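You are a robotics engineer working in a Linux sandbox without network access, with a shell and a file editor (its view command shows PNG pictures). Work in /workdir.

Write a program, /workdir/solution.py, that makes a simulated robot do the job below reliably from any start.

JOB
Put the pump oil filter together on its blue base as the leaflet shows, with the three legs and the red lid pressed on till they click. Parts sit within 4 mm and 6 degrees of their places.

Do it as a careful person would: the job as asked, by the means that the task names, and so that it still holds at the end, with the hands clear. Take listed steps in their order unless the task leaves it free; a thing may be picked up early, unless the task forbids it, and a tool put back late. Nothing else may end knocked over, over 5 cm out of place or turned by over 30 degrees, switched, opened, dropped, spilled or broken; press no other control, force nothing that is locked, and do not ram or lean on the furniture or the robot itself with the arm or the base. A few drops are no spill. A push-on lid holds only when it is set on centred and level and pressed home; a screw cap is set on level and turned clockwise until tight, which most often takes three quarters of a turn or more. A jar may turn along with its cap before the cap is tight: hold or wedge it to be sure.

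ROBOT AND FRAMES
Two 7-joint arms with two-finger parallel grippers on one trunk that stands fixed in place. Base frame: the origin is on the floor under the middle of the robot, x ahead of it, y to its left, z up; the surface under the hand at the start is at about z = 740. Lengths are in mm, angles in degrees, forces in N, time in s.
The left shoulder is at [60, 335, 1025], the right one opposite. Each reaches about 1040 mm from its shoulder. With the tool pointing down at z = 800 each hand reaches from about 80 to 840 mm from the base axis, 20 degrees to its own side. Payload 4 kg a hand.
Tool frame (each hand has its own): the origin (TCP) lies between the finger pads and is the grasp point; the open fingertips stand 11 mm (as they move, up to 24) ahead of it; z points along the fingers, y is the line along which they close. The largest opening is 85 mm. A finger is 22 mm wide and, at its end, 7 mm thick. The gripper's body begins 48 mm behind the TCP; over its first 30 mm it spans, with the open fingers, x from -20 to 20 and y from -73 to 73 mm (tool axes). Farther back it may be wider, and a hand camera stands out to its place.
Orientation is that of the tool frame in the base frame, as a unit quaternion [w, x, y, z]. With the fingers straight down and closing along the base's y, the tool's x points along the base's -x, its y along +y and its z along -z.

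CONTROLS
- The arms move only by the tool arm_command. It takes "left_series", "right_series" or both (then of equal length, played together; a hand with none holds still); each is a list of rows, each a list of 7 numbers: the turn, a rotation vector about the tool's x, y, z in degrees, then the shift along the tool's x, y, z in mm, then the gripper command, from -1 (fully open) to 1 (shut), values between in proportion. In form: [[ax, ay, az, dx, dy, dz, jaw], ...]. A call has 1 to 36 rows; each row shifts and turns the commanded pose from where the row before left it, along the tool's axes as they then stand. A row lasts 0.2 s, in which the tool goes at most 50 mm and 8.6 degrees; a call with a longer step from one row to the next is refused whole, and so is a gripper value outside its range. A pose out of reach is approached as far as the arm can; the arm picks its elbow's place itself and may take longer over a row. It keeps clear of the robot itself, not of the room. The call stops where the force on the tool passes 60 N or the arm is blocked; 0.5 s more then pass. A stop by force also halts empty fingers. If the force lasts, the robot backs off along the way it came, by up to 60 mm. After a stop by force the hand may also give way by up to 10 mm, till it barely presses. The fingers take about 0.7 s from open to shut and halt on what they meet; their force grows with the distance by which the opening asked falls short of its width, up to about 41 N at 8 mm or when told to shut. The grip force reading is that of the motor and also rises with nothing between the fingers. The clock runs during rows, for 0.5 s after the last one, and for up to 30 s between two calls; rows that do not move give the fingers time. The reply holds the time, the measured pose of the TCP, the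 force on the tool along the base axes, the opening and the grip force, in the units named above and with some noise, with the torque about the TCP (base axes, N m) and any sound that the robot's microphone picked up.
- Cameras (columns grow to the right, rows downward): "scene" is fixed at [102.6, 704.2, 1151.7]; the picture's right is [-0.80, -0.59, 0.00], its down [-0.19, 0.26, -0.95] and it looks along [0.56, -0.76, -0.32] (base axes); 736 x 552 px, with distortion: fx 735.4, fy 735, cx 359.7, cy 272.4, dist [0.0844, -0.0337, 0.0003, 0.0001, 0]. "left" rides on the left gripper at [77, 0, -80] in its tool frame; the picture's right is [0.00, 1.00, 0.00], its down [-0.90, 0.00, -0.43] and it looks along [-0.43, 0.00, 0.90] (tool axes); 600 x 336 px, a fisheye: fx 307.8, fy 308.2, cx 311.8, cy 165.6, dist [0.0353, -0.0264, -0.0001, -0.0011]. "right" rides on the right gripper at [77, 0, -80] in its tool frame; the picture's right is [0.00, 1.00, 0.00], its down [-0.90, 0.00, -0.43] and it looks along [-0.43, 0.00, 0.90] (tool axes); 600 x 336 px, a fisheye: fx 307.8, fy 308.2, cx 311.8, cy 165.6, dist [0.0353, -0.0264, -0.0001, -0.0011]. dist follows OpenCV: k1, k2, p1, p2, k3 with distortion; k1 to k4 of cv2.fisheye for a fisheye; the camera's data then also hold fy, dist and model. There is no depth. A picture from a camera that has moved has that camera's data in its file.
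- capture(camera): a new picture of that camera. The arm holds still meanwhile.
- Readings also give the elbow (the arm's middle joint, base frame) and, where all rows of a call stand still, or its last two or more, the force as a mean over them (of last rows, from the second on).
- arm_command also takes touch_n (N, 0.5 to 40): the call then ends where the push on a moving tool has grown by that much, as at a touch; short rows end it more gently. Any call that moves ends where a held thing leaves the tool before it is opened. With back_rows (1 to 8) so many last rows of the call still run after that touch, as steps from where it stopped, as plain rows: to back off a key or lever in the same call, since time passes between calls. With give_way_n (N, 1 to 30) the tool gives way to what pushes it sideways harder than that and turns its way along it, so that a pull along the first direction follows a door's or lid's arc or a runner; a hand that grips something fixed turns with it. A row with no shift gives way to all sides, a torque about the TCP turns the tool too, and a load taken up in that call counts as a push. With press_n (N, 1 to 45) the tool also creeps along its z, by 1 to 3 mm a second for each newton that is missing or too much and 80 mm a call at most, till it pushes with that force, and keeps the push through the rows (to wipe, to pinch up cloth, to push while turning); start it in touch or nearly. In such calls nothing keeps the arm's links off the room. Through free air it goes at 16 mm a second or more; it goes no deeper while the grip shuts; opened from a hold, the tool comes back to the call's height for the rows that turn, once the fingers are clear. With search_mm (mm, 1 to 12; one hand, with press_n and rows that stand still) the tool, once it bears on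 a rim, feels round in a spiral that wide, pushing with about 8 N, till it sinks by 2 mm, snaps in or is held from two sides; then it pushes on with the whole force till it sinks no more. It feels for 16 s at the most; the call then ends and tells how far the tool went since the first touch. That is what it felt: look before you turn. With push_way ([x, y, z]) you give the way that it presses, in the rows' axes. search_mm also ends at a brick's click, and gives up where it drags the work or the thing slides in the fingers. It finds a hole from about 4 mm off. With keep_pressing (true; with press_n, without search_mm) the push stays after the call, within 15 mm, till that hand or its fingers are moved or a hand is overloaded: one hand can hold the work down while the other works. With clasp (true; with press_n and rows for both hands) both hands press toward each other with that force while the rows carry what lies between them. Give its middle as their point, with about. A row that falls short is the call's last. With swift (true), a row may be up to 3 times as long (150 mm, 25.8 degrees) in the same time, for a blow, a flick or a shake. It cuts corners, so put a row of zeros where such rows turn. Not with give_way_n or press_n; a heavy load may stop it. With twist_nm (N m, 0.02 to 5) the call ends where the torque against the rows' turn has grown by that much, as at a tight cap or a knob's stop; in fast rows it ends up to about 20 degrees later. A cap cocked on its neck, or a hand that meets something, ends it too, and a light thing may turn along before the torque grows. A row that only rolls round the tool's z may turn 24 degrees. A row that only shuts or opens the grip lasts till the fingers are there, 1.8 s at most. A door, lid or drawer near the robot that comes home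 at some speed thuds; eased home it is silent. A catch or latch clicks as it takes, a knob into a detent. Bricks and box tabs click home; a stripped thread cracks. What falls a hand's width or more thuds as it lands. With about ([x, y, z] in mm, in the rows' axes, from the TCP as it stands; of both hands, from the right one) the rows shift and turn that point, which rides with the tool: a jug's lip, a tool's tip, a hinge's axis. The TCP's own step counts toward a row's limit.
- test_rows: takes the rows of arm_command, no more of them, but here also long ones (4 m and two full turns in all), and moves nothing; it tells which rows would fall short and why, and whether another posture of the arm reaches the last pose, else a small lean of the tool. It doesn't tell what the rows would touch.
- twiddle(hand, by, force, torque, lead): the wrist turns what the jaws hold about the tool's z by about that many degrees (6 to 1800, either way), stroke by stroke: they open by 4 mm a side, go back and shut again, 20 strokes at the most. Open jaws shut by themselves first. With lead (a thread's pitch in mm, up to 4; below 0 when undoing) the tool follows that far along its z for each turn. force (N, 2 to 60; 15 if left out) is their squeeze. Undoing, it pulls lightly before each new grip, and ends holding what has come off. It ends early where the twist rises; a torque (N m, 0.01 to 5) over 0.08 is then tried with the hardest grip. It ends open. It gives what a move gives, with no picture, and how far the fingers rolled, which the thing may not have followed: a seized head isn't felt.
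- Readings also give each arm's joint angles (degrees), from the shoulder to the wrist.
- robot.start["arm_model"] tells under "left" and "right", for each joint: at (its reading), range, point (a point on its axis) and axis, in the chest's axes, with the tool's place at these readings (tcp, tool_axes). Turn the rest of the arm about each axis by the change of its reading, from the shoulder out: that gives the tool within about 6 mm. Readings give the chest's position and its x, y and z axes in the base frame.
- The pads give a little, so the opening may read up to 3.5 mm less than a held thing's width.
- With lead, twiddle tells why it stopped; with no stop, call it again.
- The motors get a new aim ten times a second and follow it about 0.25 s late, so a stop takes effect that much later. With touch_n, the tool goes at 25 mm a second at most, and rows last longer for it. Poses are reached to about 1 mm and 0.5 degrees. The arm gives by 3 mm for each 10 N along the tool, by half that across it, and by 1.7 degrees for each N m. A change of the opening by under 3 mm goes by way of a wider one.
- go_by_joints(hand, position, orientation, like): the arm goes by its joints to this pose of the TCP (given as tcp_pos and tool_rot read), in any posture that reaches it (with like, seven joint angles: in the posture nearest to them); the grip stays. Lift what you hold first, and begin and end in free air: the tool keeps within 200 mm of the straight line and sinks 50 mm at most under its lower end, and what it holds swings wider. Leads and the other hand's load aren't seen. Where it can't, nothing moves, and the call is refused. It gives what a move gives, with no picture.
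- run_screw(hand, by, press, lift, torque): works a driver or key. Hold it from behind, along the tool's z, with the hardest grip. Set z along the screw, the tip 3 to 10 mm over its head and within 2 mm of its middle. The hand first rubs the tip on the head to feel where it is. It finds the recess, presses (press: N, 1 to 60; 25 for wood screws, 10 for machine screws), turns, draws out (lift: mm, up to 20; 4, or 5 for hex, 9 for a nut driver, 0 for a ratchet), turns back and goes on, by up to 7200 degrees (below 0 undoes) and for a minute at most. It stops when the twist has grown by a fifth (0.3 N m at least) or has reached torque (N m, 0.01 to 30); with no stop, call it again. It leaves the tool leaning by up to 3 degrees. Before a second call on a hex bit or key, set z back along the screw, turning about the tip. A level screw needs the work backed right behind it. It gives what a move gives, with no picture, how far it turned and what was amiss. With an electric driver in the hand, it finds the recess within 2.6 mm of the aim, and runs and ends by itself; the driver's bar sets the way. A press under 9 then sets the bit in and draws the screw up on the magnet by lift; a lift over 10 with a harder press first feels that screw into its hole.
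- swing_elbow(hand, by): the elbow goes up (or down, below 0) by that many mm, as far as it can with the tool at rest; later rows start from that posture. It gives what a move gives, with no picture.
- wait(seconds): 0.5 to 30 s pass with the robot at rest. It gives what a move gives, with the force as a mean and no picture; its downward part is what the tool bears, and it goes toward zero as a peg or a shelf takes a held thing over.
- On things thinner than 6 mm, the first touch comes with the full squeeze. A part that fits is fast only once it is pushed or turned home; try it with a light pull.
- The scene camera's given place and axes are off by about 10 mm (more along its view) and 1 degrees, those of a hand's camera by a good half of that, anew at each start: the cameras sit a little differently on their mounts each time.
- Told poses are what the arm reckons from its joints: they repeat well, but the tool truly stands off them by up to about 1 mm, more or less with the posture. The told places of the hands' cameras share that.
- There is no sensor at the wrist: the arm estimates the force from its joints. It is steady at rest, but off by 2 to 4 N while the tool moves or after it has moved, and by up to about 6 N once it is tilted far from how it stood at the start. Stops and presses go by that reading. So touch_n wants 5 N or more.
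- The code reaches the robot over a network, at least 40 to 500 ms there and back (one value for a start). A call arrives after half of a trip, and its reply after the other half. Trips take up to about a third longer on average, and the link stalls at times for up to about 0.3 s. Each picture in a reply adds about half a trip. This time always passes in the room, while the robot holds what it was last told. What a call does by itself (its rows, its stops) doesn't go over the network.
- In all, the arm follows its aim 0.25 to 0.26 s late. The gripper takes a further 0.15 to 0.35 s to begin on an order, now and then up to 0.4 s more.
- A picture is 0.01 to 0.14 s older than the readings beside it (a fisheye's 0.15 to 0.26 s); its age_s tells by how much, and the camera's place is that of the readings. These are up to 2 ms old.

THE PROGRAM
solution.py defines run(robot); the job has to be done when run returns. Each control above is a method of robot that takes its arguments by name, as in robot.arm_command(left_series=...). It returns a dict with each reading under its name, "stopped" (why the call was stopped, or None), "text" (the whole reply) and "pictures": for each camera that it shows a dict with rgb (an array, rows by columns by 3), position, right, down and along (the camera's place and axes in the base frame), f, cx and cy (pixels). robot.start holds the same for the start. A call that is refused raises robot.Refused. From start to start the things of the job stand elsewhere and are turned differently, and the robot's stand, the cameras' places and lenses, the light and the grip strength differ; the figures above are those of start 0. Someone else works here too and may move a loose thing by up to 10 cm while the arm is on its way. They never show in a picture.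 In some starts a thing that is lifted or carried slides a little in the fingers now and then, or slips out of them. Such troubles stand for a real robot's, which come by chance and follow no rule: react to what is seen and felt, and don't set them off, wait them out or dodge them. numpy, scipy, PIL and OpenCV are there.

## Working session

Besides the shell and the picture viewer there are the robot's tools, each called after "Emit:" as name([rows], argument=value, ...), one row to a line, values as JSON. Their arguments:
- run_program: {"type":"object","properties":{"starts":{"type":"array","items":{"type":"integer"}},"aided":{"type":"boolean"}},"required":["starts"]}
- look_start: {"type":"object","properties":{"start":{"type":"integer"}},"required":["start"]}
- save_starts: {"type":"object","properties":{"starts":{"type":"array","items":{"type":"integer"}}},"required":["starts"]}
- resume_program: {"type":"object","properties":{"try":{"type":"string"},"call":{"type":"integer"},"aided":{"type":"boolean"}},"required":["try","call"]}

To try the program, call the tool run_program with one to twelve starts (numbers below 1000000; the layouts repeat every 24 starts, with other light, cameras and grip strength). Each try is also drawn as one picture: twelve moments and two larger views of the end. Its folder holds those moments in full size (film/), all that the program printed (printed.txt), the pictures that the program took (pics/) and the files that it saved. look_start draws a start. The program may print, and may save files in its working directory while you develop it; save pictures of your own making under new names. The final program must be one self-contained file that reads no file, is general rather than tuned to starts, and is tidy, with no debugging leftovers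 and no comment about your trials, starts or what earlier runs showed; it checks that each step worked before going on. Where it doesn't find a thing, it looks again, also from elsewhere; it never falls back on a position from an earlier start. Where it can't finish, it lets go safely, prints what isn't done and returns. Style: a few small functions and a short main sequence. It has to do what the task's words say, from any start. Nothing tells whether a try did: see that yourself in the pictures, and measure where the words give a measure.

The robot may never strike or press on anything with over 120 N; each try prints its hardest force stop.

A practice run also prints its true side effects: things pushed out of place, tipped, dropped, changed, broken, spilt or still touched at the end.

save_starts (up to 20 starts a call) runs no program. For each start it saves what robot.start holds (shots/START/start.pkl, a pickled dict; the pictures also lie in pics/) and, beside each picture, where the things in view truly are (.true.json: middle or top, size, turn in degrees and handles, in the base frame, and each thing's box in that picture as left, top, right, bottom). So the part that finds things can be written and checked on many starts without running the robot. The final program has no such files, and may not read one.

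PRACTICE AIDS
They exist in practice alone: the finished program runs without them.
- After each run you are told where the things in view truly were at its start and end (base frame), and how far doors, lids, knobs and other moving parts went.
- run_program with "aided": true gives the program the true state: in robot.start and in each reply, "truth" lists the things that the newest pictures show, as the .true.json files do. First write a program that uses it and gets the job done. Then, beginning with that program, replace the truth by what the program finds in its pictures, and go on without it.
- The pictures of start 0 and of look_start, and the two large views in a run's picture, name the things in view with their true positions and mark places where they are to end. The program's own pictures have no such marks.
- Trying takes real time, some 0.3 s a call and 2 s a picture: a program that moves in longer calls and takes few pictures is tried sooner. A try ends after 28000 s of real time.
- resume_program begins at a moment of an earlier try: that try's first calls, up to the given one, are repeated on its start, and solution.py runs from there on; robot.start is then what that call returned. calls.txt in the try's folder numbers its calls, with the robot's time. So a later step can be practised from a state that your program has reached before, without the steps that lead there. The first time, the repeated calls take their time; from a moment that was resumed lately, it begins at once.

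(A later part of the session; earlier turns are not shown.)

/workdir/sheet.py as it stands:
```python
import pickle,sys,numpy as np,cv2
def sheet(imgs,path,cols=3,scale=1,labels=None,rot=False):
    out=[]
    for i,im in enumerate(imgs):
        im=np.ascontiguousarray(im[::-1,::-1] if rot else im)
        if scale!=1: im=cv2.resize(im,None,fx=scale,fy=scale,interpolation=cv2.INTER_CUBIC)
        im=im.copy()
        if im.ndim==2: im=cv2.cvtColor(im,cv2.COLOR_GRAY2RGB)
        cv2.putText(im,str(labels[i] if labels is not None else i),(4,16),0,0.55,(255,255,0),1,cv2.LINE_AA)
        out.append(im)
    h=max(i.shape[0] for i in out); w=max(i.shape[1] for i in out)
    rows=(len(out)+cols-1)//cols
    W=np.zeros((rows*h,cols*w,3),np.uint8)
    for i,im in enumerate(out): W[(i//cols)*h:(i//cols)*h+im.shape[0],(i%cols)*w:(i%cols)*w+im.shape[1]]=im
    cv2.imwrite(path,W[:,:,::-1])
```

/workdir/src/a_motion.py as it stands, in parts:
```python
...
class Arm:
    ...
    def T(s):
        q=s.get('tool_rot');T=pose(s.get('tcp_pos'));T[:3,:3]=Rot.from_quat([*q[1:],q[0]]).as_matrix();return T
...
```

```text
truly, at the start (base frame, mm): filter base middle [654.0, 66.0, 753.0], turned -15.0 degrees; catch beaker middle [803.0, 385.0, 779.0], turned 21.0 degrees; cup bracket middle [417.0, 38.0, 744.0], turned -173.0 degrees; filter cup middle [675.0, -160.0, 783.0], turned 8.0 degrees; brass strainer middle [491.0, -75.0, 745.0], turned -59.0 degrees; paper cartridge middle [585.0, -90.0, 766.0], turned -18.0 degrees; spreader disc middle [392.0, -200.0, 745.0], turned 62.0 degrees; oil funnel middle [477.0, 177.0, 768.0], turned 173.0 degrees; stand leg middle [731.0, 330.0, 813.0], turned 90.0 degrees; stand leg middle [731.0, 285.0, 813.0], turned 90.0 degrees; stand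 leg middle [731.0, 240.0, 813.0], turned 90.0 degrees; filter lid middle [661.0, -267.0, 754.0], turned 5.0 degrees; tall rotor middle [576.0, -400.0, 752.0], turned -90.0 degrees; short rotor middle [676.0, -400.0, 748.0], turned -90.0 degrees; tall stator middle [526.0, -500.0, 752.0], turned -90.0 degrees; short stator middle [626.0, -500.0, 748.0], turned -90.0 degrees
truly, at the end (base frame, mm): filter base middle [654.0, 66.0, 753.0], turned -15.0 degrees; catch beaker middle [650.0, 52.0, 790.0], turned -10.0 degrees; cup bracket middle [417.0, 38.0, 744.0], turned -173.0 degrees; filter cup middle [675.0, -160.0, 783.0], turned 8.0 degrees; brass strainer middle [491.0, -75.0, 745.0], turned -59.0 degrees; paper cartridge middle [585.0, -90.0, 766.0], turned -18.0 degrees; spreader disc middle [392.0, -200.0, 745.0], turned 62.0 degrees; oil funnel middle [477.0, 177.0, 768.0], turned 173.0 degrees; stand leg middle [731.0, 330.0, 813.0], turned 90.0 degrees; stand leg middle [731.0, 285.0, 813.0], turned 95.0 degrees; stand leg middle [666.0, 111.0, 812.0], turned 60.0 degrees; filter lid middle [661.0, -267.0, 754.0], turned 5.0 degrees; tall stator middle [526.0, -500.0, 752.0], turned -90.0 degrees; filter leaflet middle [876.0, 27.0, 873.0], turned -90.0 degrees; tall rotor middle [576.0, -400.0, 752.0], turned -90.0 degrees; short stator middle [626.0, -500.0, 748.0], turned -90.0 degrees
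tand leg', [731.0, 330.0, 813.0], 90.0, 0) ('stand leg', [731.0, 285.0, 813.0], 90.0, 0) ('stand leg', [666.0, 111.0, 812.0], 60.0, 0)
  79.2 l press [663.  112.1 855.3] err [ 0.2  0.2 19. ] [0.1 0.1 0.1] F[0.5, -0.1, 1.4] gap 15.9 g34.6 q [ 11  50 -19  67  18  57 -16] {'stopped': 'touch'}
      TRUTH ('stand leg', [731.0, 330.0, 813.0], 90.0, 0) ('stand leg', [731.0, 285.0, 813.0], 90.0, 0) ('stand leg', [666.0, 111.0, 812.0], 60.0, 0)
  80.6 l grip 28 [663.  112.  855.5]  F[0.6, -0.2, 2.0] gap 27.6 g0.1 q [ 11  50 -19  67  18  57 -16] 
  82.6 l up [663.2 111.8 925.4] err [ 0.2 -0.2 -0.1] [-0.  0. -0.] F[0.2, 1.2, 0.4] gap 27.6 g0.0 q [ 11  46 -20  61  17  66 -15] 
      TRUTH ('stand leg', [731.0, 330.0, 813.0], 90.0, 0) ('stand leg', [731.0, 285.0, 813.0], 90.0, 0) ('stand leg', [666.0, 111.0, 812.0], 60.0, 0) ('filter base', [654.0, 66.0, 753.0], -15.0, 0)
== stand leg left cost 2.2 G [ -3.4   0.  105.8] (np.float64(0.0), array([-0., -8., -0.])) 15.0 clear 6.00033895605727
  85.9 l pre [727.4 284.5 918.2] err [-0.3  0.4  0.4] [-0.1 -0.1  0.1] F[0.6, 0.2, 1.2] gap 27.6 g0.0 q [  1  51 -11  53  12  70 -25] 
      TRUTH ('stand leg', [731.0, 330.0, 813.0], 90.0, 0) ('stand leg', [731.0, 285.0, 813.0], 90.0, 0) ('stand leg', [666.0, 111.0, 812.0], 60.0, 0)
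  88.6 l at [727.2 283.8 856.9] err [-0.5 -0.3 -0.9] [ 0.  -0.  -0.2] F[1.8, -0.6, 2.4] gap 27.6 g0.0 q [  0  54 -12  58  14  62 -28] 
      TRUTH ('stand leg', [731.0, 330.0, 813.0], 90.0, 0) ('stand leg', [731.0, 285.0, 813.0], 90.0, 0) ('stand leg', [666.0, 111.0, 812.0], 60.0, 0)
  90.5 l grip 0 [727.3 283.8 857.2]  F[1.8, -0.4, 2.5] gap 15.9 g34.6 q [  0  54 -12  58  14  62 -28] 
  92.3 l lift [727.7 284.3 892.4] err [-0.   0.2 -0.4] [ 0.  -0.  -0.2] F[1.1, 0.1, 0.1] gap 8.0 g34.4 q [  0  52 -12  55  14  66 -27] 
      TRUTH ('stand leg', [731.0, 330.0, 813.0], 90.0, 0) ('stand leg', [732.0, 286.0, 817.0], 101.0, 2) ('stand leg', [666.0, 111.0, 812.0], 60.0, 0)
LOST stand leg
  94.8 l grip 85 [728.  284.3 892.8]  F[1.2, -0.8, 0.0] gap 85.2 g0.1 q [  0  52 -12  55  14  66 -27] 
  96.4 l  [728.  284.3 992.7] err [ 0.   0.  -0.1] [-0. -0.  0.] F[0.7, -1.0, 0.6] gap 85.2 g0.0 q [  1  49 -12  42  12  82 -24] 
      TRUTH ('stand leg', [731.0, 330.0, 813.0], 90.0, 0) ('stand leg', [731.0, 285.0, 813.0], 95.0, 0) ('stand leg', [666.0, 111.0, 812.0], 60.0, 0)
      TRUTH ('stand leg', [731.0, 330.0, 813.0], 90.0, 0) ('stand leg', [731.0, 285.0, 813.0], 95.0, 0) ('stand leg', [666.0, 111.0, 812.0], 60.0, 0)

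start 13: the program ran to its end; ended at 122 s after 72 calls; force stops 0; side effects: none; picture: runs/009_start13/film.png
truly, at the start (base frame, mm): filter base middle [496.0, 129.0, 753.0], turned 166.0 degrees; catch beaker middle [648.0, 353.0, 779.0], turned 28.0 degrees; cup bracket middle [491.0, 348.0, 744.0], turned -35.0 degrees; filter cup middle [679.0, -107.0, 783.0], turned -4.0 degrees; brass strainer middle [701.0, 133.0, 745.0], turned -1.0 degrees; paper cartridge middle [500.0, -29.0, 766.0], turned -14.0 degrees; spreader disc middle [572.0, -231.0, 745.0], turned -138.0 degrees; oil funnel middle [634.0, 10.0, 768.0], turned 77.0 degrees; stand leg middle [731.0, 380.0, 813.0], turned 90.0 degrees; stand leg middle [731.0, 335.0, 813.0], turned 90.0 degrees; stand leg middle [731.0, 290.0, 813.0], turned 90.0 degrees; filter lid middle [564.0, -145.0, 754.0], turned 3.0 degrees; tall rotor middle [576.0, -350.0, 752.0], turned -90.0 degrees; short rotor middle [676.0, -350.0, 748.0], turned -90.0 degrees; tall stator middle [526.0, -450.0, 752.0], turned -90.0 degrees; short stator middle [626.0, -450.0, 748.0], turned -90.0 degrees
truly, at the end (base frame, mm): filter base middle [496.0, 129.0, 753.0], turned 166.0 degrees; catch beaker middle [500.0, 143.0, 790.0], turned -1.0 degrees; cup bracket middle [491.0, 348.0, 744.0], turned -35.0 degrees; filter cup middle [679.0, -107.0, 783.0], turned -4.0 degrees; brass strainer middle [701.0, 133.0, 745.0], turned -1.0 degrees; paper cartridge middle [500.0, -29.0, 766.0], turned -14.0 degrees; spreader disc middle [572.0, -231.0, 745.0], turned -138.0 degrees; oil funnel middle [634.0, 10.0, 768.0], turned 77.0 degrees; stand leg middle [652.0, 288.0, 801.0], turned 92.0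 degrees; stand leg middle [452.0, 182.0, 812.0], turned 63.0 degrees; stand leg middle [484.0, 83.0, 812.0], turned 48.0 degrees; filter lid middle [564.0, -145.0, 754.0], turned 3.0 degrees; tall stator middle [526.0, -450.0, 752.0], turned -90.0 degrees; tall rotor middle [576.0, -350.0, 752.0], turned -90.0 degrees; end cover middle [521.0, -610.0, 749.0], turned -90.0 degrees; short stator middle [626.0, -450.0, 748.0], turned -90.0 degrees
F[-1.0, -0.2, 1.7] gap 28.5 g0.1 q [  5  26 -21 116  20  33 -25] 
 103.4 l up [448.5 183.2 926.1] err [ 0.2  0.4 -0.6] [ 0. -0. -0.] F[-0.6, -1.3, -1.0] gap 28.5 g0.0 q [  2  19 -25 110  14  45 -19] 
      TRUTH ('stand leg', [731.0, 380.0, 813.0], 90.0, 0) ('stand leg', [452.0, 182.0, 812.0], 63.0, 0) ('stand leg', [484.0, 83.0, 812.0], 48.0, 0) ('filter base', [496.0, 129.0, 753.0], 166.0, 0)
== stand leg left cost 1.9 G [  0.    0.  104.5] (np.float64(0.0), array([-0.,  0.,  0.])) 0.0 clear 6.0
 107.5 l pre [731.1 379.5 916.6] err [ 0.1 -0.5  0.1] [-0.1  0.1  0.1] F[-1.8, 0.0, -0.2] gap 28.5 g0.1 q [ -8  59 -14  35  12  87   0] 
      TRUTH ('stand leg', [731.0, 380.0, 813.0], 90.0, 0) ('stand leg', [452.0, 182.0, 812.0], 63.0, 0) ('stand leg', [484.0, 83.0, 812.0], 48.0, 0)
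 110.0 l at [730.3 380.5 856.6] err [-0.7  0.5  0.1] [ 0.3 -0.3  0.1] F[-1.0, -0.3, 0.7] gap 28.5 g0.1 q [ -9  62 -16  41  15  79  -2] 
      TRUTH ('stand leg', [731.0, 380.0, 813.0], 90.0, 0) ('stand leg', [452.0, 182.0, 812.0], 63.0, 0) ('stand leg', [484.0, 83.0, 812.0], 48.0, 0)
 112.0 l grip 0 [730.4 380.4 856.7]  F[-1.8, -0.5, 0.2] gap 15.9 g44.9 q [ -9  62 -16  41  14  79  -2] 
 113.7 l lift [731.  380.  891.4] err [ 0.   0.  -0.1] [ 0.   0.  -0.3] F[-2.1, -0.1, -0.7] gap 15.9 g45.1 q [ -9  60 -16  38  14  83  -1] 
      TRUTH ('stand leg', [732.0, 380.0, 848.0], 90.0, 1) ('stand leg', [452.0, 182.0, 812.0], 63.0, 0) ('stand leg', [484.0, 83.0, 812.0], 48.0, 0)
 117.2 l hover [ 563.4  160.8 1005.5] err [  3.    5.9 115. ] [ 0.   0.2 -0.1] F[-1.5, -0.9, -2.0] gap 0.0 g35.7 q [  6  34 -22  70  13  78 -13] {'stopped': 'stopped in row 12 (left hand): the held thing left the tool; the commanded pose is now the measured one', 'heard': 'thud'}
      TRUTH ('stand leg', [652.0, 288.0, 801.0], 92.0, 0) ('stand leg', [452.0, 182.0, 812.0], 63.0, 0) ('stand leg', [484.0, 83.0, 812.0], 48.0, 0) ('filter base', [496.0, 129.0, 753.0], 166.0, 0)
LOST stand leg
 119.3 l grip 85 [ 563.9  162.  1006.7]  F[-1.9, -0.5, 0.7] gap 85.1 g0.0 q [  6  34 -22  70  13  78 -13] 
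 120.9 l  [ 564.2  161.7 1106.8] err [ 0.3 -0.3  0.1] [-0. -0. -0.] F[-2.2, -0.2, 0.6] gap 85.1 g0.0 q [  8  32 -22  53  12  96 -11] 
      TRUTH ('stand leg', [652.0, 288.0, 801.0], 92.0, 0) ('stand leg', [452.0, 182.0, 812.0], 63.0, 0) ('stand leg', [484.0, 83.0, 812.0], 48.0, 0)
      TRUTH ('stand leg', [652.0, 288.0, 801.0], 92.0, 0) ('stand leg', [452.0, 182.0, 812.0], 63.0, 0) ('stand leg', [484.0, 83.0, 812.0], 48.0, 0)

start 16: the program ran to its end; ended at 347 s after 183 calls; force stops 0; side effects: none; picture: runs/009_start16/film.png
truly, at the start (base frame, mm): filter base middle [649.0, -96.0, 753.0], turned 5.0 degrees; catch beaker middle [593.0, 271.0, 779.0], turned 73.0 degrees; cup bracket middle [470.0, 42.0, 744.0], turned 89.0 degrees; filter cup middle [726.0, -335.0, 783.0], turned 153.0 degrees; brass strainer middle [426.0, -128.0, 745.0], turned -59.0 degrees; paper cartridge middle [365.0, -255.0, 766.0], turned -126.0 degrees; spreader disc middle [638.0, -257.0, 745.0], turned -27.0 degrees; oil funnel middle [621.0, 116.0, 768.0], turned 136.0 degrees; stand leg middle [731.0, 230.0, 813.0], turned 90.0 degrees; stand leg middle [731.0, 185.0, 813.0], turned 90.0 degrees; stand leg middle [731.0, 140.0, 813.0], turned 90.0 degrees; filter lid middle [526.0, -256.0, 754.0], turned -179.0 degrees; tall rotor middle [576.0, -500.0, 752.0], turned -90.0 degrees; tall stator middle [526.0, -600.0, 752.0], turned -90.0 degrees; short rotor middle [676.0, -500.0, 748.0], turned -90.0 degrees; short stator middle [626.0, -600.0, 748.0], turned -90.0 degrees
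truly, at the end (base frame, mm): filter base middle [649.0, -96.0, 753.0], turned 5.0 degrees; catch beaker middle [651.0, -111.0, 790.0], turned 13.0 degrees; cup bracket middle [649.0, -93.0, 861.0], turned 5.0 degrees; filter cup middle [650.0, -110.0, 886.0], turned 168.0 degrees; brass strainer middle [649.0, -109.0, 852.0], turned -75.0 degrees; paper cartridge middle [649.0, -109.0, 883.0], turned -121.0 degrees; spreader disc middle [649.0, -109.0, 914.0], turned -31.0 degrees; oil funnel middle [649.0, -109.0, 957.0], turned 105.0 degrees; stand leg middle [597.0, -142.0, 812.0], turned 59.0 degrees; stand leg middle [708.0, -133.0, 812.0], turned 45.0 degrees; stand leg middle [645.0, -50.0, 812.0], turned 45.0 degrees; filter lid middle [650.0, -110.0, 934.0], turned -177.0 degrees; tall rotor middle [576.0, -500.0, 752.0], turned -90.0 degrees; tall stator middle [526.0, -600.0, 752.0], turned -90.0 degrees; short stator middle [626.0, -600.0, 748.0], turned -90.0 degrees; short rotor middle [676.0, -500.0, 748.0], turned -90.0 degrees
 935.0], -178.0, 0)
 311.5 r press [ 651.1 -110.5  939.5] err [ 1.  -0.2 16.7] [-0.1  0.7  0.2] F[-4.6, -4.0, 29.5] gap 58.7 g36.3 q [ 26  49  16  51 -12  80   1] {'heard': 'snap'}
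      TRUTH ('filter lid', [649.0, -109.0, 935.0], -178.0, 0)
 313.4 r grip 72 [ 651.6 -110.6  939. ]  F[-1.8, -0.4, -0.2] gap 71.9 g0.0 q [ 26  49  15  51 -12  80   1] 
 315.5 r up [ 650.4 -109.8  987.2] err [ -1.2   0.8 -21.8] [ 0.1 -1.   0.1] F[0.5, 0.7, -0.8] gap 71.9 g0.1 q [ 25  49  15  42 -11  90   0] 
      TRUTH ('filter lid', [650.0, -110.0, 934.0], -177.0, 0) ('filter base', [649.0, -96.0, 753.0], 5.0, 0)
== oil funnel right cost 0.6 G [-2.7  0.  61.1] (np.float64(0.0), array([-0., -8., -0.])) 45.0 clear 46.044587957579864
 319.8 r pre [618.  113.6 861.2] err [-1.1 -0.5  0.1] [ 0.   0.1 -0.2] F[-0.8, 1.7, -0.6] gap 77.9 g0.0 q [ 41  60  10  43 -10  70  12] 
      TRUTH ('oil funnel', [621.0, 116.0, 768.0], 136.0, 0)
 322.7 r at [619.5 114.1 800.7] err [ 0.4  0.  -0.4] [ 0.1 -0.  -0.2] F[0.6, -1.4, -1.1] gap 77.9 g0.0 q [ 41  63   9  47 -10  62  12] 
      TRUTH ('oil funnel', [621.0, 116.0, 768.0], 136.0, 0)
 325.5 r grip 0 [619.6 114.1 800.9]  F[0.8, -1.2, -0.4] gap 56.1 g36.7 q [ 41  63   9  47 -10  62  12] 
 327.4 r lift [619.2 114.5 836.2] err [0.1 0.4 0.1] [-0.   0.1  0.4] F[0.4, -1.1, -1.9] gap 56.1 g37.0 q [ 41  61   9  45 -10  66  11] 
      TRUTH ('oil funnel', [620.0, 117.0, 803.0], 135.0, 0)
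 332.0 r hover [ 647.4 -110.4 1029.9] err [0.1 0.3 0.8] [-0.   0.1 -0.3] F[0.2, -0.7, -1.0] gap 56.1 g36.6 q [ 28  40  17  53 -11  80   1] 
      TRUTH ('oil funnel', [649.0, -109.0, 997.0], 106.0, 0) ('filter base', [649.0, -96.0, 753.0], 5.0, 0)
 334.3 r near [ 647.7 -110.4 1020.3] err [ 0.4  0.3 -0.8] [-0.  -0.   0.1] F[-0.6, -0.7, -0.8] gap 56.1 g36.5 q [ 28  40  17  54 -11  79   0] 
 337.8 r down [ 647.1 -110.8  990.1] err [-0.2 -0.1  4. ] [-0.   0.1  0.1] F[-0.1, -1.3, 2.8] gap 56.1 g36.6 q [ 28  41  16  59 -11  74   1] 
      TRUTH ('oil funnel', [649.0, -109.0, 957.0], 105.0, 0)
 340.3 r grip 68 [ 647.1 -110.8  990.1]  F[0.8, -0.1, -1.0] gap 68.0 g0.0 q [ 28  41  16  59 -11  74   1] 
 342.4 r up [ 647.1 -110.4 1055.8] err [ 0.   0.4 -4.3] [ 0. -0. -0.] F[-0.4, -1.1, -1.1] gap 68.0 g0.2 q [ 27  40  16  48 -10  85   0] 
      TRUTH ('oil funnel', [649.0, -109.0, 957.0], 105.0, 0) ('filter base', [649.0, -96.0, 753.0], 5.0, 0)
 346.4 r park [ 400.2 -450.4 1051.3] err [ 0.2 -0.4  1.3] [ 0.   0.  -0.3] F[-0.5, -0.6, -0.7] gap 68.0 g0.1 q [ 3  8 26 98 -4 75 24] 
DONE

start 19: the program ran to its end; ended at 289 s after 185 calls; force stops 0; side effects: none; picture: runs/009_start19/film.png
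truly, at the start (base frame, mm): filter base middle [679.0, -111.0, 753.0], turned -4.0 degrees; catch beaker middle [708.0, 263.0, 779.0], turned 7.0 degrees; cup bracket middle [483.0, 65.0, 744.0], turned 129.0 degrees; filter cup middle [503.0, -407.0, 783.0], turned 12.0 degrees; brass strainer middle [798.0, -408.0, 745.0], turned -26.0 degrees; paper cartridge middle [611.0, -249.0, 766.0], turned -100.0 degrees; spreader disc middle [450.0, -300.0, 745.0], turned 33.0 degrees; oil funnel middle [671.0, 170.0, 768.0], turned -115.0 degrees; stand leg middle [731.0, 180.0, 813.0], turned 90.0 degrees; stand leg middle [731.0, 135.0, 813.0], turned 90.0 degrees; stand leg middle [731.0, 90.0, 813.0], turned 90.0 degrees; filter lid middle [517.0, -150.0, 754.0], turned 50.0 degrees; tall rotor middle [576.0, -550.0, 752.0], turned -90.0 degrees; filter leaflet middle [892.0, -113.0, 873.0], turned -88.0 degrees
truly, at the end (base frame, mm): filter base middle [680.0, -111.0, 753.0], turned -4.0 degrees; catch beaker middle [679.0, -126.0, 790.0], turned -22.0 degrees; cup bracket middle [680.0, -108.0, 861.0], turned -4.0 degrees; filter cup middle [680.0, -126.0, 886.0], turned 43.0 degrees; brass strainer middle [681.0, -127.0, 852.0], turned -6.0 degrees; paper cartridge middle [680.0, -127.0, 883.0], turned -97.0 degrees; spreader disc middle [679.0, -126.0, 914.0], turned 49.0 degrees; oil funnel middle [680.0, -126.0, 957.0], turned -144.0 degrees; stand leg middle [621.0, -148.0, 812.0], turned 59.0 degrees; stand leg middle [732.0, -156.0, 812.0], turned 75.0 degrees; stand leg middle [683.0, -64.0, 812.0], turned 75.0 degrees; filter lid middle [680.0, -126.0, 934.0], turned 22.0 degrees; tall rotor middle [576.0, -550.0, 752.0], turned -90.0 degrees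; tall stator middle [526.0, -650.0, 752.0], turned -90.0 degrees; short rotor middle [676.0, -550.0, 748.0], turned -90.0 degrees; short stator middle [626.0, -650.0, 748.0], turned -90.0 degrees
 260.8 r press [ 678.8 -125.8  934.6] err [ 1.6  0.5 10.9] [-0.   0.8  0.3] F[-2.0, -0.7, 12.1] gap 59.2 g23.7 q [  5  49 -31  58  26  70 -18] {'heard': 'snap'}
      TRUTH ('filter lid', [680.0, -126.0, 935.0], 20.0, 0)
 262.4 r grip 72 [ 678.8 -125.9  934.6]  F[-0.2, -0.3, -0.9] gap 72.4 g0.1 q [  5  49 -31  58  26  70 -18] 
 264.2 r up [ 678.  -126.2  993.5] err [ -0.8  -0.3 -11.1] [ 0.1 -0.7 -0.1] F[-2.0, -0.9, -2.4] gap 72.4 g0.0 q [  7  48 -31  49  24  80 -15] 
      TRUTH ('filter lid', [680.0, -126.0, 934.0], 22.0, 0) ('filter base', [680.0, -111.0, 753.0], -4.0, 0)
== oil funnel right cost 3.2 G [-8.   0.  62.5] (np.float64(0.0), array([ -0., -24.,  -0.])) 45.0 clear 33.94718092925336
 268.0 r pre [663.5 164.1 861.5] err [-1.8 -0.2 -1. ] [ 0.  -0.  -0.3] F[0.0, 0.3, -0.9] gap 78.3 g0.1 q [ 27  62 -34  50  35  51  -9] 
      TRUTH ('oil funnel', [671.0, 170.0, 768.0], -115.0, 0)
 270.0 r at [665.6 164.8 802.5] err [ 0.3  0.5 -0. ] [ 0.1 -0.1  0.3] F[-1.7, -0.3, -0.4] gap 78.3 g0.0 q [ 27  66 -32  52  35  45 -11] 
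      TRUTH ('oil funnel', [671.0, 170.0, 768.0], -115.0, 0)
 271.9 r grip 0 [665.5 164.7 802.3]  F[-0.1, -0.2, -1.9] gap 55.2 g24.8 q [ 27  66 -32  52  35  45 -11] 
 273.5 r lift [665.6 163.7 837.7] err [ 0.3 -0.6  0.2] [ 0.  -0.  -0.3] F[0.3, 0.4, -1.7] gap 55.2 g24.8 q [ 27  64 -32  51  34  48  -9] 
      TRUTH ('oil funnel', [671.0, 169.0, 803.0], -114.0, 1)
 277.5 r hover [ 671.6 -127.6 1030.6] err [-0.6  0.5  0.1] [ 0.1 -0.   0.2] F[2.0, -0.7, -1.0] gap 55.2 g24.7 q [  1  34 -32  72  26  56 -21] 
      TRUTH ('oil funnel', [679.0, -126.0, 996.0], -145.0, 0) ('filter base', [680.0, -111.0, 753.0], -4.0, 0)
 279.0 r near [ 672.4 -128.6 1022.3] err [ 0.2 -0.5 -0.2] [-0.  -0.1  0.2] F[0.1, -1.9, -1.4] gap 55.2 g24.7 q [  1  34 -32  73  26  54 -21] 
 282.1 r down [ 672.2 -128.   991.5] err [-0.   0.1  4. ] [-0.1  0.4 -0.4] F[-1.3, 0.2, 2.2] gap 55.2 g24.2 q [  2  35 -30  78  28  49 -22] 
      TRUTH ('oil funnel', [680.0, -126.0, 957.0], -144.0, 1)
 283.8 r grip 68 [ 672.1 -128.1  991.5]  F[0.0, -0.1, -1.4] gap 68.4 g0.0 q [  2  35 -30  77  28  49 -22] 
 285.6 r up [ 672.  -128.1 1058.4] err [-0.1  0.  -3.1] [ 0. -0. -0.] F[-0.5, 0.6, -1.4] gap 68.4 g0.0 q [  2  33 -32  69  24  60 -19] 
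      TRUTH ('oil funnel', [680.0, -126.0, 957.0], -144.0, 0) ('filter base', [680.0, -111.0, 753.0], -4.0, 0)
 288.8 r park [ 399.1 -449.7 1050.5] err [-0.9  0.3  0.5] [ 0.1 -0.1 -0.1] F[0.3, 0.3, -1.4] gap 68.4 g0.1 q [-42   9 -26  97   4  75  15] 
DONE

start 20: the program ran to its end; ended at 282 s after 184 calls; force stops 0; side effects: none; picture: runs/009_start20/film.png
truly, at the start (base frame, mm): filter base middle [626.0, 9.0, 753.0], turned -93.0 degrees; catch beaker middle [866.0, 184.0, 779.0], turned -101.0 degrees; cup bracket middle [446.0, 1.0, 744.0], turned -171.0 degrees; filter cup middle [459.0, -154.0, 783.0], turned -155.0 degrees; brass strainer middle [512.0, -368.0, 745.0], turned 72.0 degrees; paper cartridge middle [724.0, -211.0, 766.0], turned -98.0 degrees; spreader disc middle [615.0, -345.0, 745.0], turned -18.0 degrees; oil funnel middle [502.0, 135.0, 768.0], turned -11.0 degrees; stand leg middle [731.0, 180.0, 813.0], turned 90.0 degrees; stand leg middle [731.0, 135.0, 813.0], turned 90.0 degrees; stand leg middle [731.0, 90.0, 813.0], turned 90.0 degrees; filter lid middle [646.0, -227.0, 754.0], turned -84.0 degrees; tall rotor middle [576.0, -550.0, 752.0], turned -90.0 degrees; short rotor middle [676.0, -550.0, 748.0], turned -90.0 degrees; tall stator middle [526.0, -650.0, 752.0], turned -90.0 degrees; short stator middle [626.0, -650.0, 748.0], turned -90.0 degrees
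truly, at the end (base frame, mm): filter base middle [626.0, 9.0, 753.0], turned -93.0 degrees; catch beaker middle [612.0, 10.0, 790.0], turned -131.0 degrees; cup bracket middle [630.0, 9.0, 861.0], turned -93.0 degrees; filter cup middle [612.0, 11.0, 886.0], turned -156.0 degrees; brass strainer middle [613.0, 12.0, 852.0], turned 142.0 degrees; paper cartridge middle [613.0, 10.0, 883.0], turned -79.0 degrees; spreader disc middle [612.0, 10.0, 914.0], turned 17.0 degrees; oil funnel middle [612.0, 10.0, 957.0], turned -12.0 degrees; stand leg middle [588.0, 67.0, 812.0], turned 75.0 degrees; stand leg middle [582.0, -45.0, 812.0], turned 45.0 degrees; stand leg middle [673.0, 7.0, 812.0], turned 60.0 degrees; filter lid middle [612.0, 11.0, 934.0], turned -70.0 degrees; tall rotor middle [576.0, -550.0, 752.0], turned -90.0 degrees; tall stator middle [526.0, -650.0, 752.0], turned -90.0 degrees; short rotor middle [676.0, -550.0, 748.0], turned -90.0 degrees; short stator middle [626.0, -650.0, 748.0], turned -90.0 degrees
 33  71 -20] {'heard': 'snap'}
      TRUTH ('filter lid', [612.0, 10.0, 935.0], -69.0, 0)
 250.1 r grip 72 [610.3   9.6 940. ]  F[-0.7, -1.1, -1.0] gap 72.0 g0.0 q [ 16  50 -40  59  33  71 -20] 
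 251.9 r up [609.4   9.1 987.8] err [ -0.9  -0.5 -22.2] [ 0.2 -1.  -0.1] F[0.9, 0.8, -1.9] gap 72.0 g0.2 q [ 17  49 -40  52  31  80 -17] 
      TRUTH ('filter lid', [612.0, 11.0, 934.0], -70.0, 0) ('filter base', [626.0, 9.0, 753.0], -93.0, 0)
== oil funnel left cost 0.3 G [-2.7  0.  61.1] (np.float64(0.0), array([-0., -8., -0.])) -30.00000000000003 clear 19.94278343085614
 255.7 r park [ 398.3 -448.4 1050.2] err [-1.7  1.6  0.2] [ 0.5 -0.   0.2] F[1.3, 1.5, -0.9] gap 72.0 g0.2 q [-50  10 -36  97   6  75  13] 
 260.7 l pre [498.8 136.7 860.4] err [-0.8  0.3 -0.7] [ 0.2 -0.2  0.1] F[2.0, -0.8, -0.4] gap 78.8 g0.0 q [ 12  32 -16 104  12  38  -4] 
      TRUTH ('oil funnel', [502.0, 135.0, 768.0], -11.0, 0)
 262.8 l at [499.2 136.9 801.4] err [-0.4  0.5  0.3] [0.  0.1 0.1] F[-0.6, -0.4, 0.8] gap 78.8 g0.0 q [ 14  38 -13 107  15  29  -6] 
      TRUTH ('oil funnel', [502.0, 135.0, 768.0], -11.0, 0)
 264.8 l grip 0 [499.6 136.8 801.7]  F[-1.1, -0.3, 3.2] gap 54.8 g42.4 q [ 14  38 -13 107  15  29  -6] 
 266.4 l lift [499.3 136.5 835.6] err [-0.3  0.1 -0.5] [-0.1  0.2  0.1] F[-0.2, -0.1, -1.4] gap 54.8 g43.1 q [ 13  34 -14 105  13  34  -5] 
      TRUTH ('oil funnel', [502.0, 135.0, 802.0], -12.0, 1)
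 269.9 l hover [ 611.3   12.6 1028. ] err [ 1.7  0.2 -1.1] [ 0.  -0.4  0.1] F[1.7, -0.6, 0.0] gap 54.8 g42.9 q [ 24  43 -16  48  12  82  -5] 
      TRUTH ('oil funnel', [614.0, 11.0, 994.0], -12.0, 1) ('filter base', [626.0, 9.0, 753.0], -93.0, 0)
 271.5 l near [ 609.1   12.3 1022. ] err [-0.5 -0.1  0.9] [-0.1  0.1 -0.5] F[1.7, -1.2, 0.6] gap 54.8 g42.9 q [ 23  42 -16  51  11  80  -6] 
 274.8 l down [609.4  12.  990.9] err [-0.2 -0.4  4.8] [-0.1  0.2  0.1] F[0.3, -0.5, 1.7] gap 54.8 g42.4 q [ 22  43 -18  56  13  75  -7] {'stopped': 'touch'}
      TRUTH ('oil funnel', [612.0, 10.0, 957.0], -12.0, 0)
 276.3 l grip 68 [609.4  12.  990.9]  F[0.5, -0.3, 1.5] gap 68.8 g0.0 q [ 22  43 -18  56  13  75  -7] 
 278.1 l up [ 609.6   12.5 1061.1] err [0.2 0.5 0.2] [ 0.1 -0.   0. ] F[0.4, -1.3, 0.5] gap 68.8 g0.1 q [ 24  42 -17  44  12  87  -5] 
      TRUTH ('oil funnel', [612.0, 10.0, 957.0], -12.0, 0) ('filter base', [626.0, 9.0, 753.0], -93.0, 0)
 281.6 l park [ 399.2  449.9 1049.2] err [-0.8 -0.1 -0.8] [-0.5  0.1  0.1] F[2.6, -1.3, 2.1] gap 68.8 g0.1 q [-22   8  -2  98   0  75  20] 
DONE

start 21: the program ran to its end; ended at 343 s after 186 calls; force stops 0; side effects: none; picture: runs/009_start21/film.png
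truly, at the start (base frame, mm): filter base middle [691.0, 40.0, 753.0], turned -90.0 degrees; catch beaker middle [735.0, 393.0, 779.0], turned 65.0 degrees; cup bracket middle [536.0, 244.0, 744.0], turned -11.0 degrees; filter cup middle [675.0, -260.0, 783.0], turned 102.0 degrees; brass strainer middle [445.0, 37.0, 745.0], turned 165.0 degrees; paper cartridge middle [502.0, -95.0, 766.0], turned -142.0 degrees; spreader disc middle [530.0, -270.0, 745.0], turned 8.0 degrees; oil funnel middle [574.0, -7.0, 768.0], turned 20.0 degrees; stand leg middle [781.0, 330.0, 813.0], turned 90.0 degrees; stand leg middle [781.0, 285.0, 813.0], turned 90.0 degrees; stand leg middle [781.0, 240.0, 813.0], turned 90.0 degrees; filter lid middle [683.0, -121.0, 754.0], turned 82.0 degrees; tall rotor middle [626.0, -400.0, 752.0], turned -90.0 degrees; tall stator middle [576.0, -500.0, 752.0], turned -90.0 degrees; short rotor middle [726.0, -400.0, 748.0], turned -90.0 degrees
truly, at the end (base frame, mm): filter base middle [691.0, 40.0, 753.0], turned -90.0 degrees; catch beaker middle [677.0, 40.0, 790.0], turned 35.0 degrees; cup bracket middle [695.0, 40.0, 861.0], turned -90.0 degrees; filter cup middle [677.0, 39.0, 886.0], turned 133.0 degrees; brass strainer middle [678.0, 40.0, 852.0], turned -164.0 degrees; paper cartridge middle [679.0, 39.0, 883.0], turned -132.0 degrees; spreader disc middle [678.0, 40.0, 914.0], turned -19.0 degrees; oil funnel middle [677.0, 39.0, 957.0], turned 20.0 degrees; stand leg middle [650.0, 96.0, 812.0], turned 74.0 degrees; stand leg middle [650.0, -16.0, 812.0], turned 45.0 degrees; stand leg middle [738.0, 40.0, 812.0], turned 45.0 degrees; filter lid middle [677.0, 39.0, 934.0], turned 97.0 degrees; tall stator middle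 [576.0, -500.0, 752.0], turned -90.0 degrees; tall rotor middle [626.0, -400.0, 752.0], turned -90.0 degrees; end cover middle [571.0, -660.0, 749.0], turned -90.0 degrees; short stator middle [676.0, -500.0, 748.0], turned -90.0 degrees
5.1 q [ 22  51 -23  53  22  62 -12] {'heard': 'snap'}
      TRUTH ('filter lid', [677.0, 39.0, 935.0], 97.0, 1)
 303.3 r grip 72 [674.5  37.9 937.5]  F[0.1, -0.5, 2.3] gap 72.0 g0.1 q [ 22  51 -23  52  22  62 -12] 
 305.4 r up [672.6  36.8 988.9] err [ -1.9  -1.1 -18.6] [ 0.1 -0.9  0.2] F[0.5, 0.4, 1.8] gap 72.0 g0.1 q [ 23  50 -24  44  21  72 -10] 
      TRUTH ('filter lid', [678.0, 39.0, 934.0], 97.0, 0) ('filter base', [691.0, 40.0, 753.0], -90.0, 0)
== oil funnel left cost 1.1 G [-5.4  0.  62. ] (np.float64(0.0), array([ -0., -16.,  -0.])) -30.00000000000003 clear 15.889376585142713
 310.8 r park [ 400.7 -449.3 1052.2] err [0.7 0.7 2.2] [-0.3 -0.3 -0. ] F[-0.9, 0.5, 1.6] gap 72.0 g0.0 q [-30   8 -12  96   2  75  17] 
 316.1 l pre [570.8  -4.2 862.4] err [1.5 0.1 0.4] [ 0.2  0.  -0.1] F[-0.8, 0.2, -1.1] gap 78.1 g0.1 q [ 28  41 -10  86  12  38 -13] 
      TRUTH ('oil funnel', [574.0, -7.0, 768.0], 20.0, 0)
 318.9 l at [569.3  -4.7 801.8] err [ 0.  -0.4 -0.2] [ 0.2  0.  -0.1] F[-0.5, 0.1, 0.4] gap 78.1 g0.0 q [ 29  46  -8  89  14  30 -15] 
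      TRUTH ('oil funnel', [574.0, -7.0, 768.0], 20.0, 0)
 321.5 l grip 0 [569.3  -5.  802.2]  F[-0.2, 0.0, 0.7] gap 55.2 g34.6 q [ 29  46  -8  89  14  30 -14] 
 323.5 l lift [569.3  -3.6 836.9] err [ 0.   0.7 -0.1] [-0.1 -0.1 -0.2] F[-0.9, -0.4, 0.5] gap 55.2 g34.5 q [ 28  43  -9  87  13  35 -14] 
      TRUTH ('oil funnel', [574.0, -6.0, 803.0], 20.0, 0)
 327.1 l hover [ 673.3   41.6 1030.4] err [ 0.  -0.1  0.4] [ 0.1  0.2 -0. ] F[-0.6, 0.9, -0.3] gap 55.2 g34.3 q [ 20  42 -12  51   8  72   1] 
      TRUTH ('oil funnel', [678.0, 39.0, 996.0], 20.0, 0) ('filter base', [691.0, 40.0, 753.0], -90.0, 0)
 329.2 l near [ 672.9   41.6 1022. ] err [-0.4 -0.1 -0. ] [ 0.1  0.2 -0. ] F[-0.4, -0.3, -0.2] gap 55.2 g34.8 q [ 20  42 -12  52   8  70   1] 
 332.7 l down [672.8  41.1 991.3] err [-0.5 -0.6  4.3] [-0.1  0.1 -0.1] F[-0.9, 0.2, 4.7] gap 55.2 g34.6 q [ 19  43 -12  56   8  65   1] 
      TRUTH ('oil funnel', [677.0, 39.0, 957.0], 20.0, 0)
 336.0 l grip 68 [672.8  41.  991.3]  F[-0.3, -0.3, 0.1] gap 68.0 g0.1 q [ 19  43 -12  56   8  65   1] 
 338.0 l up [ 673.    41.9 1057.1] err [ 0.2  0.9 -4.2] [-0.1 -0.4 -0. ] F[-0.9, -0.1, -1.0] gap 68.0 g0.1 q [ 20  42 -11  45   7  78   2] 
      TRUTH ('oil funnel', [677.0, 39.0, 957.0], 20.0, 0) ('filter base', [691.0, 40.0, 753.0], -90.0, 0)
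 342.4 l park [ 400.1  450.8 1048.7] err [ 0.1  0.8 -1.3] [-0.2  0.3  0.5] F[-0.5, 0.0, -0.1] gap 68.0 g0.0 q [-18   8   3  98  -1  74  21] 
DONE

start 22: the program ran to its end; ended at 308 s after 183 calls; force stops 0; side effects: none; picture: runs/009_start22/film.png
truly, at the start (base frame, mm): filter base middle [487.0, -174.0, 753.0], turned -159.0 degrees; catch beaker middle [618.0, 346.0, 779.0], turned 147.0 degrees; cup bracket middle [638.0, 163.0, 744.0], turned 94.0 degrees; filter cup middle [705.0, -203.0, 783.0], turned -114.0 degrees; brass strainer middle [762.0, -348.0, 745.0], turned 152.0 degrees; paper cartridge middle [697.0, 11.0, 766.0], turned -74.0 degrees; spreader disc middle [604.0, 12.0, 745.0], turned -104.0 degrees; oil funnel middle [447.0, 21.0, 768.0], turned -47.0 degrees; stand leg middle [731.0, 280.0, 813.0], turned 90.0 degrees; stand leg middle [731.0, 235.0, 813.0], turned 90.0 degrees; stand leg middle [731.0, 190.0, 813.0], turned 90.0 degrees; filter lid middle [725.0, -99.0, 754.0], turned 27.0 degrees; tall rotor middle [576.0, -450.0, 752.0], turned -90.0 degrees; short rotor middle [676.0, -450.0, 748.0], turned -90.0 degrees; tall stator middle [526.0, -550.0, 752.0], turned -90.0 degrees; filter leaflet middle [890.0, -10.0, 873.0], turned -90.0 degrees
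truly, at the end (base frame, mm): filter base middle [487.0, -174.0, 753.0], turned -158.0 degrees; catch beaker middle [482.0, -160.0, 790.0], turned 102.0 degrees; cup bracket middle [488.0, -178.0, 861.0], turned -158.0 degrees; filter cup middle [482.0, -161.0, 886.0], turned -114.0 degrees; brass strainer middle [482.0, -162.0, 852.0], turned 168.0 degrees; paper cartridge middle [483.0, -162.0, 883.0], turned -91.0 degrees; spreader disc middle [482.0, -162.0, 914.0], turned -121.0 degrees; oil funnel middle [483.0, -161.0, 957.0], turned -77.0 degrees; stand leg middle [524.0, -116.0, 812.0], turned 45.0 degrees; stand leg middle [419.0, -157.0, 812.0], turned 15.0 degrees; stand leg middle [504.0, -218.0, 812.0], turned 30.0 degrees; filter lid middle [482.0, -161.0, 934.0], turned 27.0 degrees; tall stator middle [526.0, -550.0, 752.0], turned -90.0 degrees; tall rotor middle [576.0, -450.0, 752.0], turned -90.0 degrees; short stator middle [626.0, -550.0, 748.0], turned -90.0 degrees; short rotor middle [676.0, -450.0, 748.0], turned -90.0 degrees
 r press [ 479.8 -161.5  938.4] err [ 1.3  0.5 14.9] [-0.2  0.9 -0. ] F[-7.4, -8.0, 29.5] gap 58.8 g40.7 q [-12  28 -49 103  31  53 -35] {'heard': 'snap'}
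      TRUTH ('filter lid', [481.0, -162.0, 935.0], 27.0, 0)
 280.1 r grip 72 [ 480.  -161.5  938.5]  F[-0.9, -2.8, -1.1] gap 72.0 g0.0 q [-12  28 -49 103  31  53 -35] 
 282.0 r up [ 479.2 -161.9  992.8] err [ -0.8  -0.4 -15.7] [-0.  -0.7 -0.1] F[-1.7, 0.5, -2.1] gap 72.0 g0.1 q [-14  25 -52  96  25  62 -30] 
      TRUTH ('filter lid', [482.0, -161.0, 934.0], 27.0, 0) ('filter base', [487.0, -174.0, 753.0], -158.0, 0)
== oil funnel right cost 0.0 G [ 0.   0.  59.8] (np.float64(0.0), array([-0.,  0.,  0.])) 45.0 clear 71.20107641123356
 285.6 r pre [447.   21.1 860.3] err [0.  0.1 0.5] [ 0.3 -0.   0.1] F[-0.9, -0.6, -0.8] gap 78.0 g0.2 q [ 16  49 -49  85  40  64 -28] 
      TRUTH ('oil funnel', [447.0, 21.0, 768.0], -47.0, 0)
 288.0 r at [447.2  21.3 800.1] err [0.2 0.3 0.4] [ 0.3 -0.   0.1] F[-0.5, -0.2, 1.4] gap 78.0 g0.1 q [ 17  54 -45  88  43  57 -30] 
      TRUTH ('oil funnel', [447.0, 21.0, 768.0], -47.0, 0)
 290.3 r grip 0 [446.8  21.6 800.5]  F[-0.3, -0.3, -1.6] gap 56.0 g40.9 q [ 18  54 -45  88  43  57 -30] 
 292.0 r lift [447.5  20.9 834.1] err [ 0.5 -0.1 -0.6] [ 0.3  0.2 -0.4] F[-1.5, -2.2, -0.1] gap 56.0 g40.2 q [ 16  52 -49  86  42  61 -29] 
      TRUTH ('oil funnel', [448.0, 21.0, 802.0], -47.0, 1)
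 295.8 r hover [ 480.9 -160.7 1029. ] err [-1.1  0.3  1.2] [-0.4 -0.3  0.1] F[-2.4, -0.7, 0.0] gap 56.0 g40.8 q [-10  29 -52  82  23  80 -28] 
      TRUTH ('oil funnel', [481.0, -161.0, 997.0], -77.0, 0) ('filter base', [487.0, -174.0, 753.0], -158.0, 0)
 297.6 r near [ 481.8 -160.7 1018.8] err [-0.2  0.3 -1. ] [-0.   0.1  0.1] F[-1.4, -0.7, 0.8] gap 56.0 g41.1 q [-10  30 -51  84  23  78 -28] 
 301.1 r down [ 482.5 -160.8  989.8] err [0.5 0.2 5. ] [-0.   0.1  0.1] F[-0.6, 0.6, 0.1] gap 56.0 g40.3 q [-10  31 -50  88  24  73 -29] {'stopped': 'touch'}
      TRUTH ('oil funnel', [483.0, -161.0, 957.0], -77.0, 0)
 302.8 r grip 68 [ 482.5 -160.8  989.8]  F[-0.6, 0.2, -0.8] gap 68.8 g0.0 q [-10  31 -50  88  24  73 -29] 
 304.8 r up [ 482.  -160.5 1059.7] err [-0.5  0.3 -0.1] [ 0.  0. -0.] F[-1.0, -1.2, -2.5] gap 68.8 g0.0 q [ -9  28 -51  78  21  84 -25] 
      TRUTH ('oil funnel', [483.0, -161.0, 957.0], -77.0, 0) ('filter base', [487.0, -174.0, 753.0], -158.0, 0)
 307.6 r park [ 399.8 -450.1 1050.4] err [-0.2 -0.1  0.4] [0.  0.3 0. ] F[-2.2, 1.1, -0.7] gap 68.8 g0.1 q [-59  12 -47  96   9  75  10] 
DONE
```

```bash
cd /workdir; cat > slips.py <<'E'
import pickle,glob,sys,numpy as np
from scipy.spatial.transform import Rotation as Rot
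np.set_printoptions(precision=1,suppress=True)
for d in sorted(glob.glob(sys.argv[1])):
    S=pickle.load(open(d+'/shots.pkl','rb'));ref=None
    for s in S:
        if ' ' not in s['tag']: continue
        name,ph=s['tag'].rsplit(' ',1);h=s['hand'];l=s['last']
        p=np.array(l[h+'_tcp_pos']);q=l[h+'_tool_rot'];R=Rot.from_quat([*q[1:],q[0]]).as_matrix()
        ts=[t for t in s['truth'] if t['name']==name]
        if not ts: continue
        t=min(ts,key=lambda t:np.linalg.norm(np.array(t['centre'])-p));c=R.T@(np.array(t['centre'])-p)
        if ph=='at': ref=c
        if ph in('lift','hover','down') and ref is not None and (np.linalg.norm(c-ref)>2.2 or t['tilt']>1): print(d,name,ph,c-ref,t['tilt'],l[h+'_finger_gap'])
E
python slips.py 'runs/009*'; grep -l MOVED runs/009*/printed.txt; grep -h -B12 -A1 'LOST' runs/009_start3/printed.txt | cut -c1-150 | head -5; tail -n 12 runs/009_start13/calls.txt | cut -c1-200; grep -c . runs/009_start13/calls.txt; grep -h "press" runs/009*/printed.txt | grep "gap [56]" | cut -c1-170
```

```text
runs/009_start12 stand leg lift [-3.8 -0.4 31.3] 2 8.0
runs/009_start13 stand leg hover [-58.4  95.  149.6] 0 0.0
runs/009_start19 cup bracket hover [-0.3  0.9  3.1] 4 27.9
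runs/009_start3 catch beaker down [0.5 2.2 0.1] 0 54.1
runs/009_start3 stand leg lift [-2.7  0.2 21. ] 1 15.7
runs/009_start3 stand leg hover [-3.4  1.  21.3] 0 15.7
runs/009_start3 stand leg down [-3.5  1.5 21. ] 0 15.7
runs/009_start3 cup bracket hover [ 2.6  0.2 -0. ] 0 25.9
runs/009_start3 cup bracket down [ 2.3 -0.8 -1. ] 0 25.9
runs/009_start3 filter cup hover [ 68.6 249.  180.3] 93 0.0
runs/009_start4 stand leg hover [-1.7 -0.6  1.9] 0 16.1
runs/009_start4 stand leg down [-1.7 -1.2  1.8] 0 16.1
runs/009_start5 stand leg hover [ -10.  -126.3  153.4] 0 0.0
runs/009_start7 catch beaker hover [-2.4 -0.   4.4] 1 53.9
runs/009_start7 catch beaker down [-2.2 -0.1  4.4] 2 53.9
runs/009_start7/printed.txt
 154.0 r up [457.4 -60.1 947.9] err [ 0.6 -0.8 -2.9] [-0.  0. -0.] F[0.0, 0.1, -0.6] gap 40.0 g0.0 q [  1  40 -58  87  36  72  42] 
      TRUTH ('cup bracket', [446.0, -25.0, 861.0], -164.0, 0) ('filter base', [446.0, -23.0, 753.0], -164.0, 0)
== filter cup right cost 0.0 G [ 0.   0.  80.3] (np.float64(0.0), array([-0.,  0.,  0.])) 0.0 clear 51.888985473593294
 159.7 r pre [ 666.5 -259.2  879.7] err [-0.5  0.8 -0.6] [ 0.  -0.2 -0.1] F[-1.5, -0.5, -0.2] gap 74.9 g0.0 q [ -6  52 -29  61  24  72 -20] 
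      TRUTH ('filter cup', [667.0, -260.0, 783.0], 61.0, 0)
61 107.7 s capture
62 110.0 s arm_command
63 110.3 s capture
64 112.0 s arm_command
65 113.7 s arm_command
66 114.0 s capture
67 117.2 s arm_command
68 117.4 s capture
69 119.3 s arm_command
70 120.9 s arm_command
71 121.2 s capture
72 121.6 s capture
72
 289.9 l press [660.2  37.3 934.9] err [ 0.8 -0.5 10.6] [ 0.1  0.4 -0.1] F[-3.9, 1.2, 20.2] gap 59.9 g33.5 q [ 15  51 -27  53  23  71  -8] {'heard': 'snap'}
 311.5 r press [ 651.1 -110.5  939.5] err [ 1.  -0.2 16.7] [-0.1  0.7  0.2] F[-4.6, -4.0, 29.5] gap 58.7 g36.3 q [ 26  49  16  51 -12  80   1] {'heard': 'snap'}
 260.8 r press [ 678.8 -125.8  934.6] err [ 1.6  0.5 10.9] [-0.   0.8  0.3] F[-2.0, -0.7, 12.1] gap 59.2 g23.7 q [  5  49 -31  58  26  70 -18] {'heard': 'snap'}
 248.4 r press [609.6   9.5 940.9] err [ 0.4  0.6 17.2] [-0.4  1.1 -0.1] F[-6.1, -4.9, 28.3] gap 58.8 g43.5 q [ 15  50 -40  59  33  71 -20] {'heard': 'snap'}
 301.4 r press [673.6  37.5 937.4] err [ 0.8  0.8 13. ] [-0.   1.1 -0.2] F[-3.4, -1.9, 22.3] gap 59.9 g35.1 q [ 22  51 -23  53  22  62 -12] {'heard': 'snap'}
 278.4 r press [ 479.8 -161.5  938.4] err [ 1.3  0.5 14.9] [-0.2  0.9 -0. ] F[-7.4, -8.0, 29.5] gap 58.8 g40.7 q [-12  28 -49 103  31  53 -35] {'heard': 'snap'}
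 249.9 r press [ 638.8 -146.3  932.5] err [1.3 0.5 9.8] [-0.1  0.5 -0.1] F[-2.2, -1.0, 17.0] gap 60.1 g20.8 q [20 45  6 60 -4 74  0] {'heard': 'snap'}
 276.7 r press [452.7  -9.7 933.1] err [ 1.   1.2 10.6] [ 0.1  0.8 -0.1] F[-2.1, -1.7, 18.5] gap 59.2 g24.8 q [ 30  33 -14  84   9  64  -1] {'heard': 'snap'}
```

```bash
cd /workdir; python -c "
import pickle
from sheet import sheet
S=pickle.load(open('runs/009_start16/shots.pkl','rb'))
g=lambda t,k=0:[s for s in S if s['tag']==t][k]['pic']['rgb']
ims=[g('stand leg lift',2),g('stand leg hover',0),g('cup bracket hover'),g('filter cup hover'),g('brass strainer hover'),g('filter lid hover')]
sheet(ims,'tmp/a.png',2,1.5)
"; grep -B3 -A3 MOVED runs/009_start7/printed.txt | cut -c1-140
```

```text
== catch beaker left cost 0.3 G [-2.8  0.  73.3] (np.float64(0.0), array([-0., -8., -0.])) 0.0 clear 9.717245555477461
  30.4 l pre [672.4 281.6 872.6] err [ 1.2 -0.4 -0.7] [-0.2 -0.1 -0.1] F[0.1, -1.4, 0.6] gap 77.1 g0.1 q [-13  50 -36  73  33  60 -26] 
      TRUTH ('catch beaker', [638.0, 343.0, 779.0], -15.0, 0)
MOVED
  33.0 l pre [634.9 343.3 873.7] err [-0.3  0.3  0.4] [ 0.2 -0.2  0. ] F[1.0, -1.0, -0.9] gap 77.1 g0.0 q [-22  45 -37  82  32  55 -22] 
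      TRUTH ('catch beaker', [638.0, 343.0, 779.0], -15.0, 0)
  35.4 l at [635.5 343.3 813. ] err [ 0.3  0.3 -0.3] [0.  0.4 0. ] F[-0.2, -0.1, -0.3] gap 77.1 g0.0 q [-20  49 -33  86  35  46 -25] 
```

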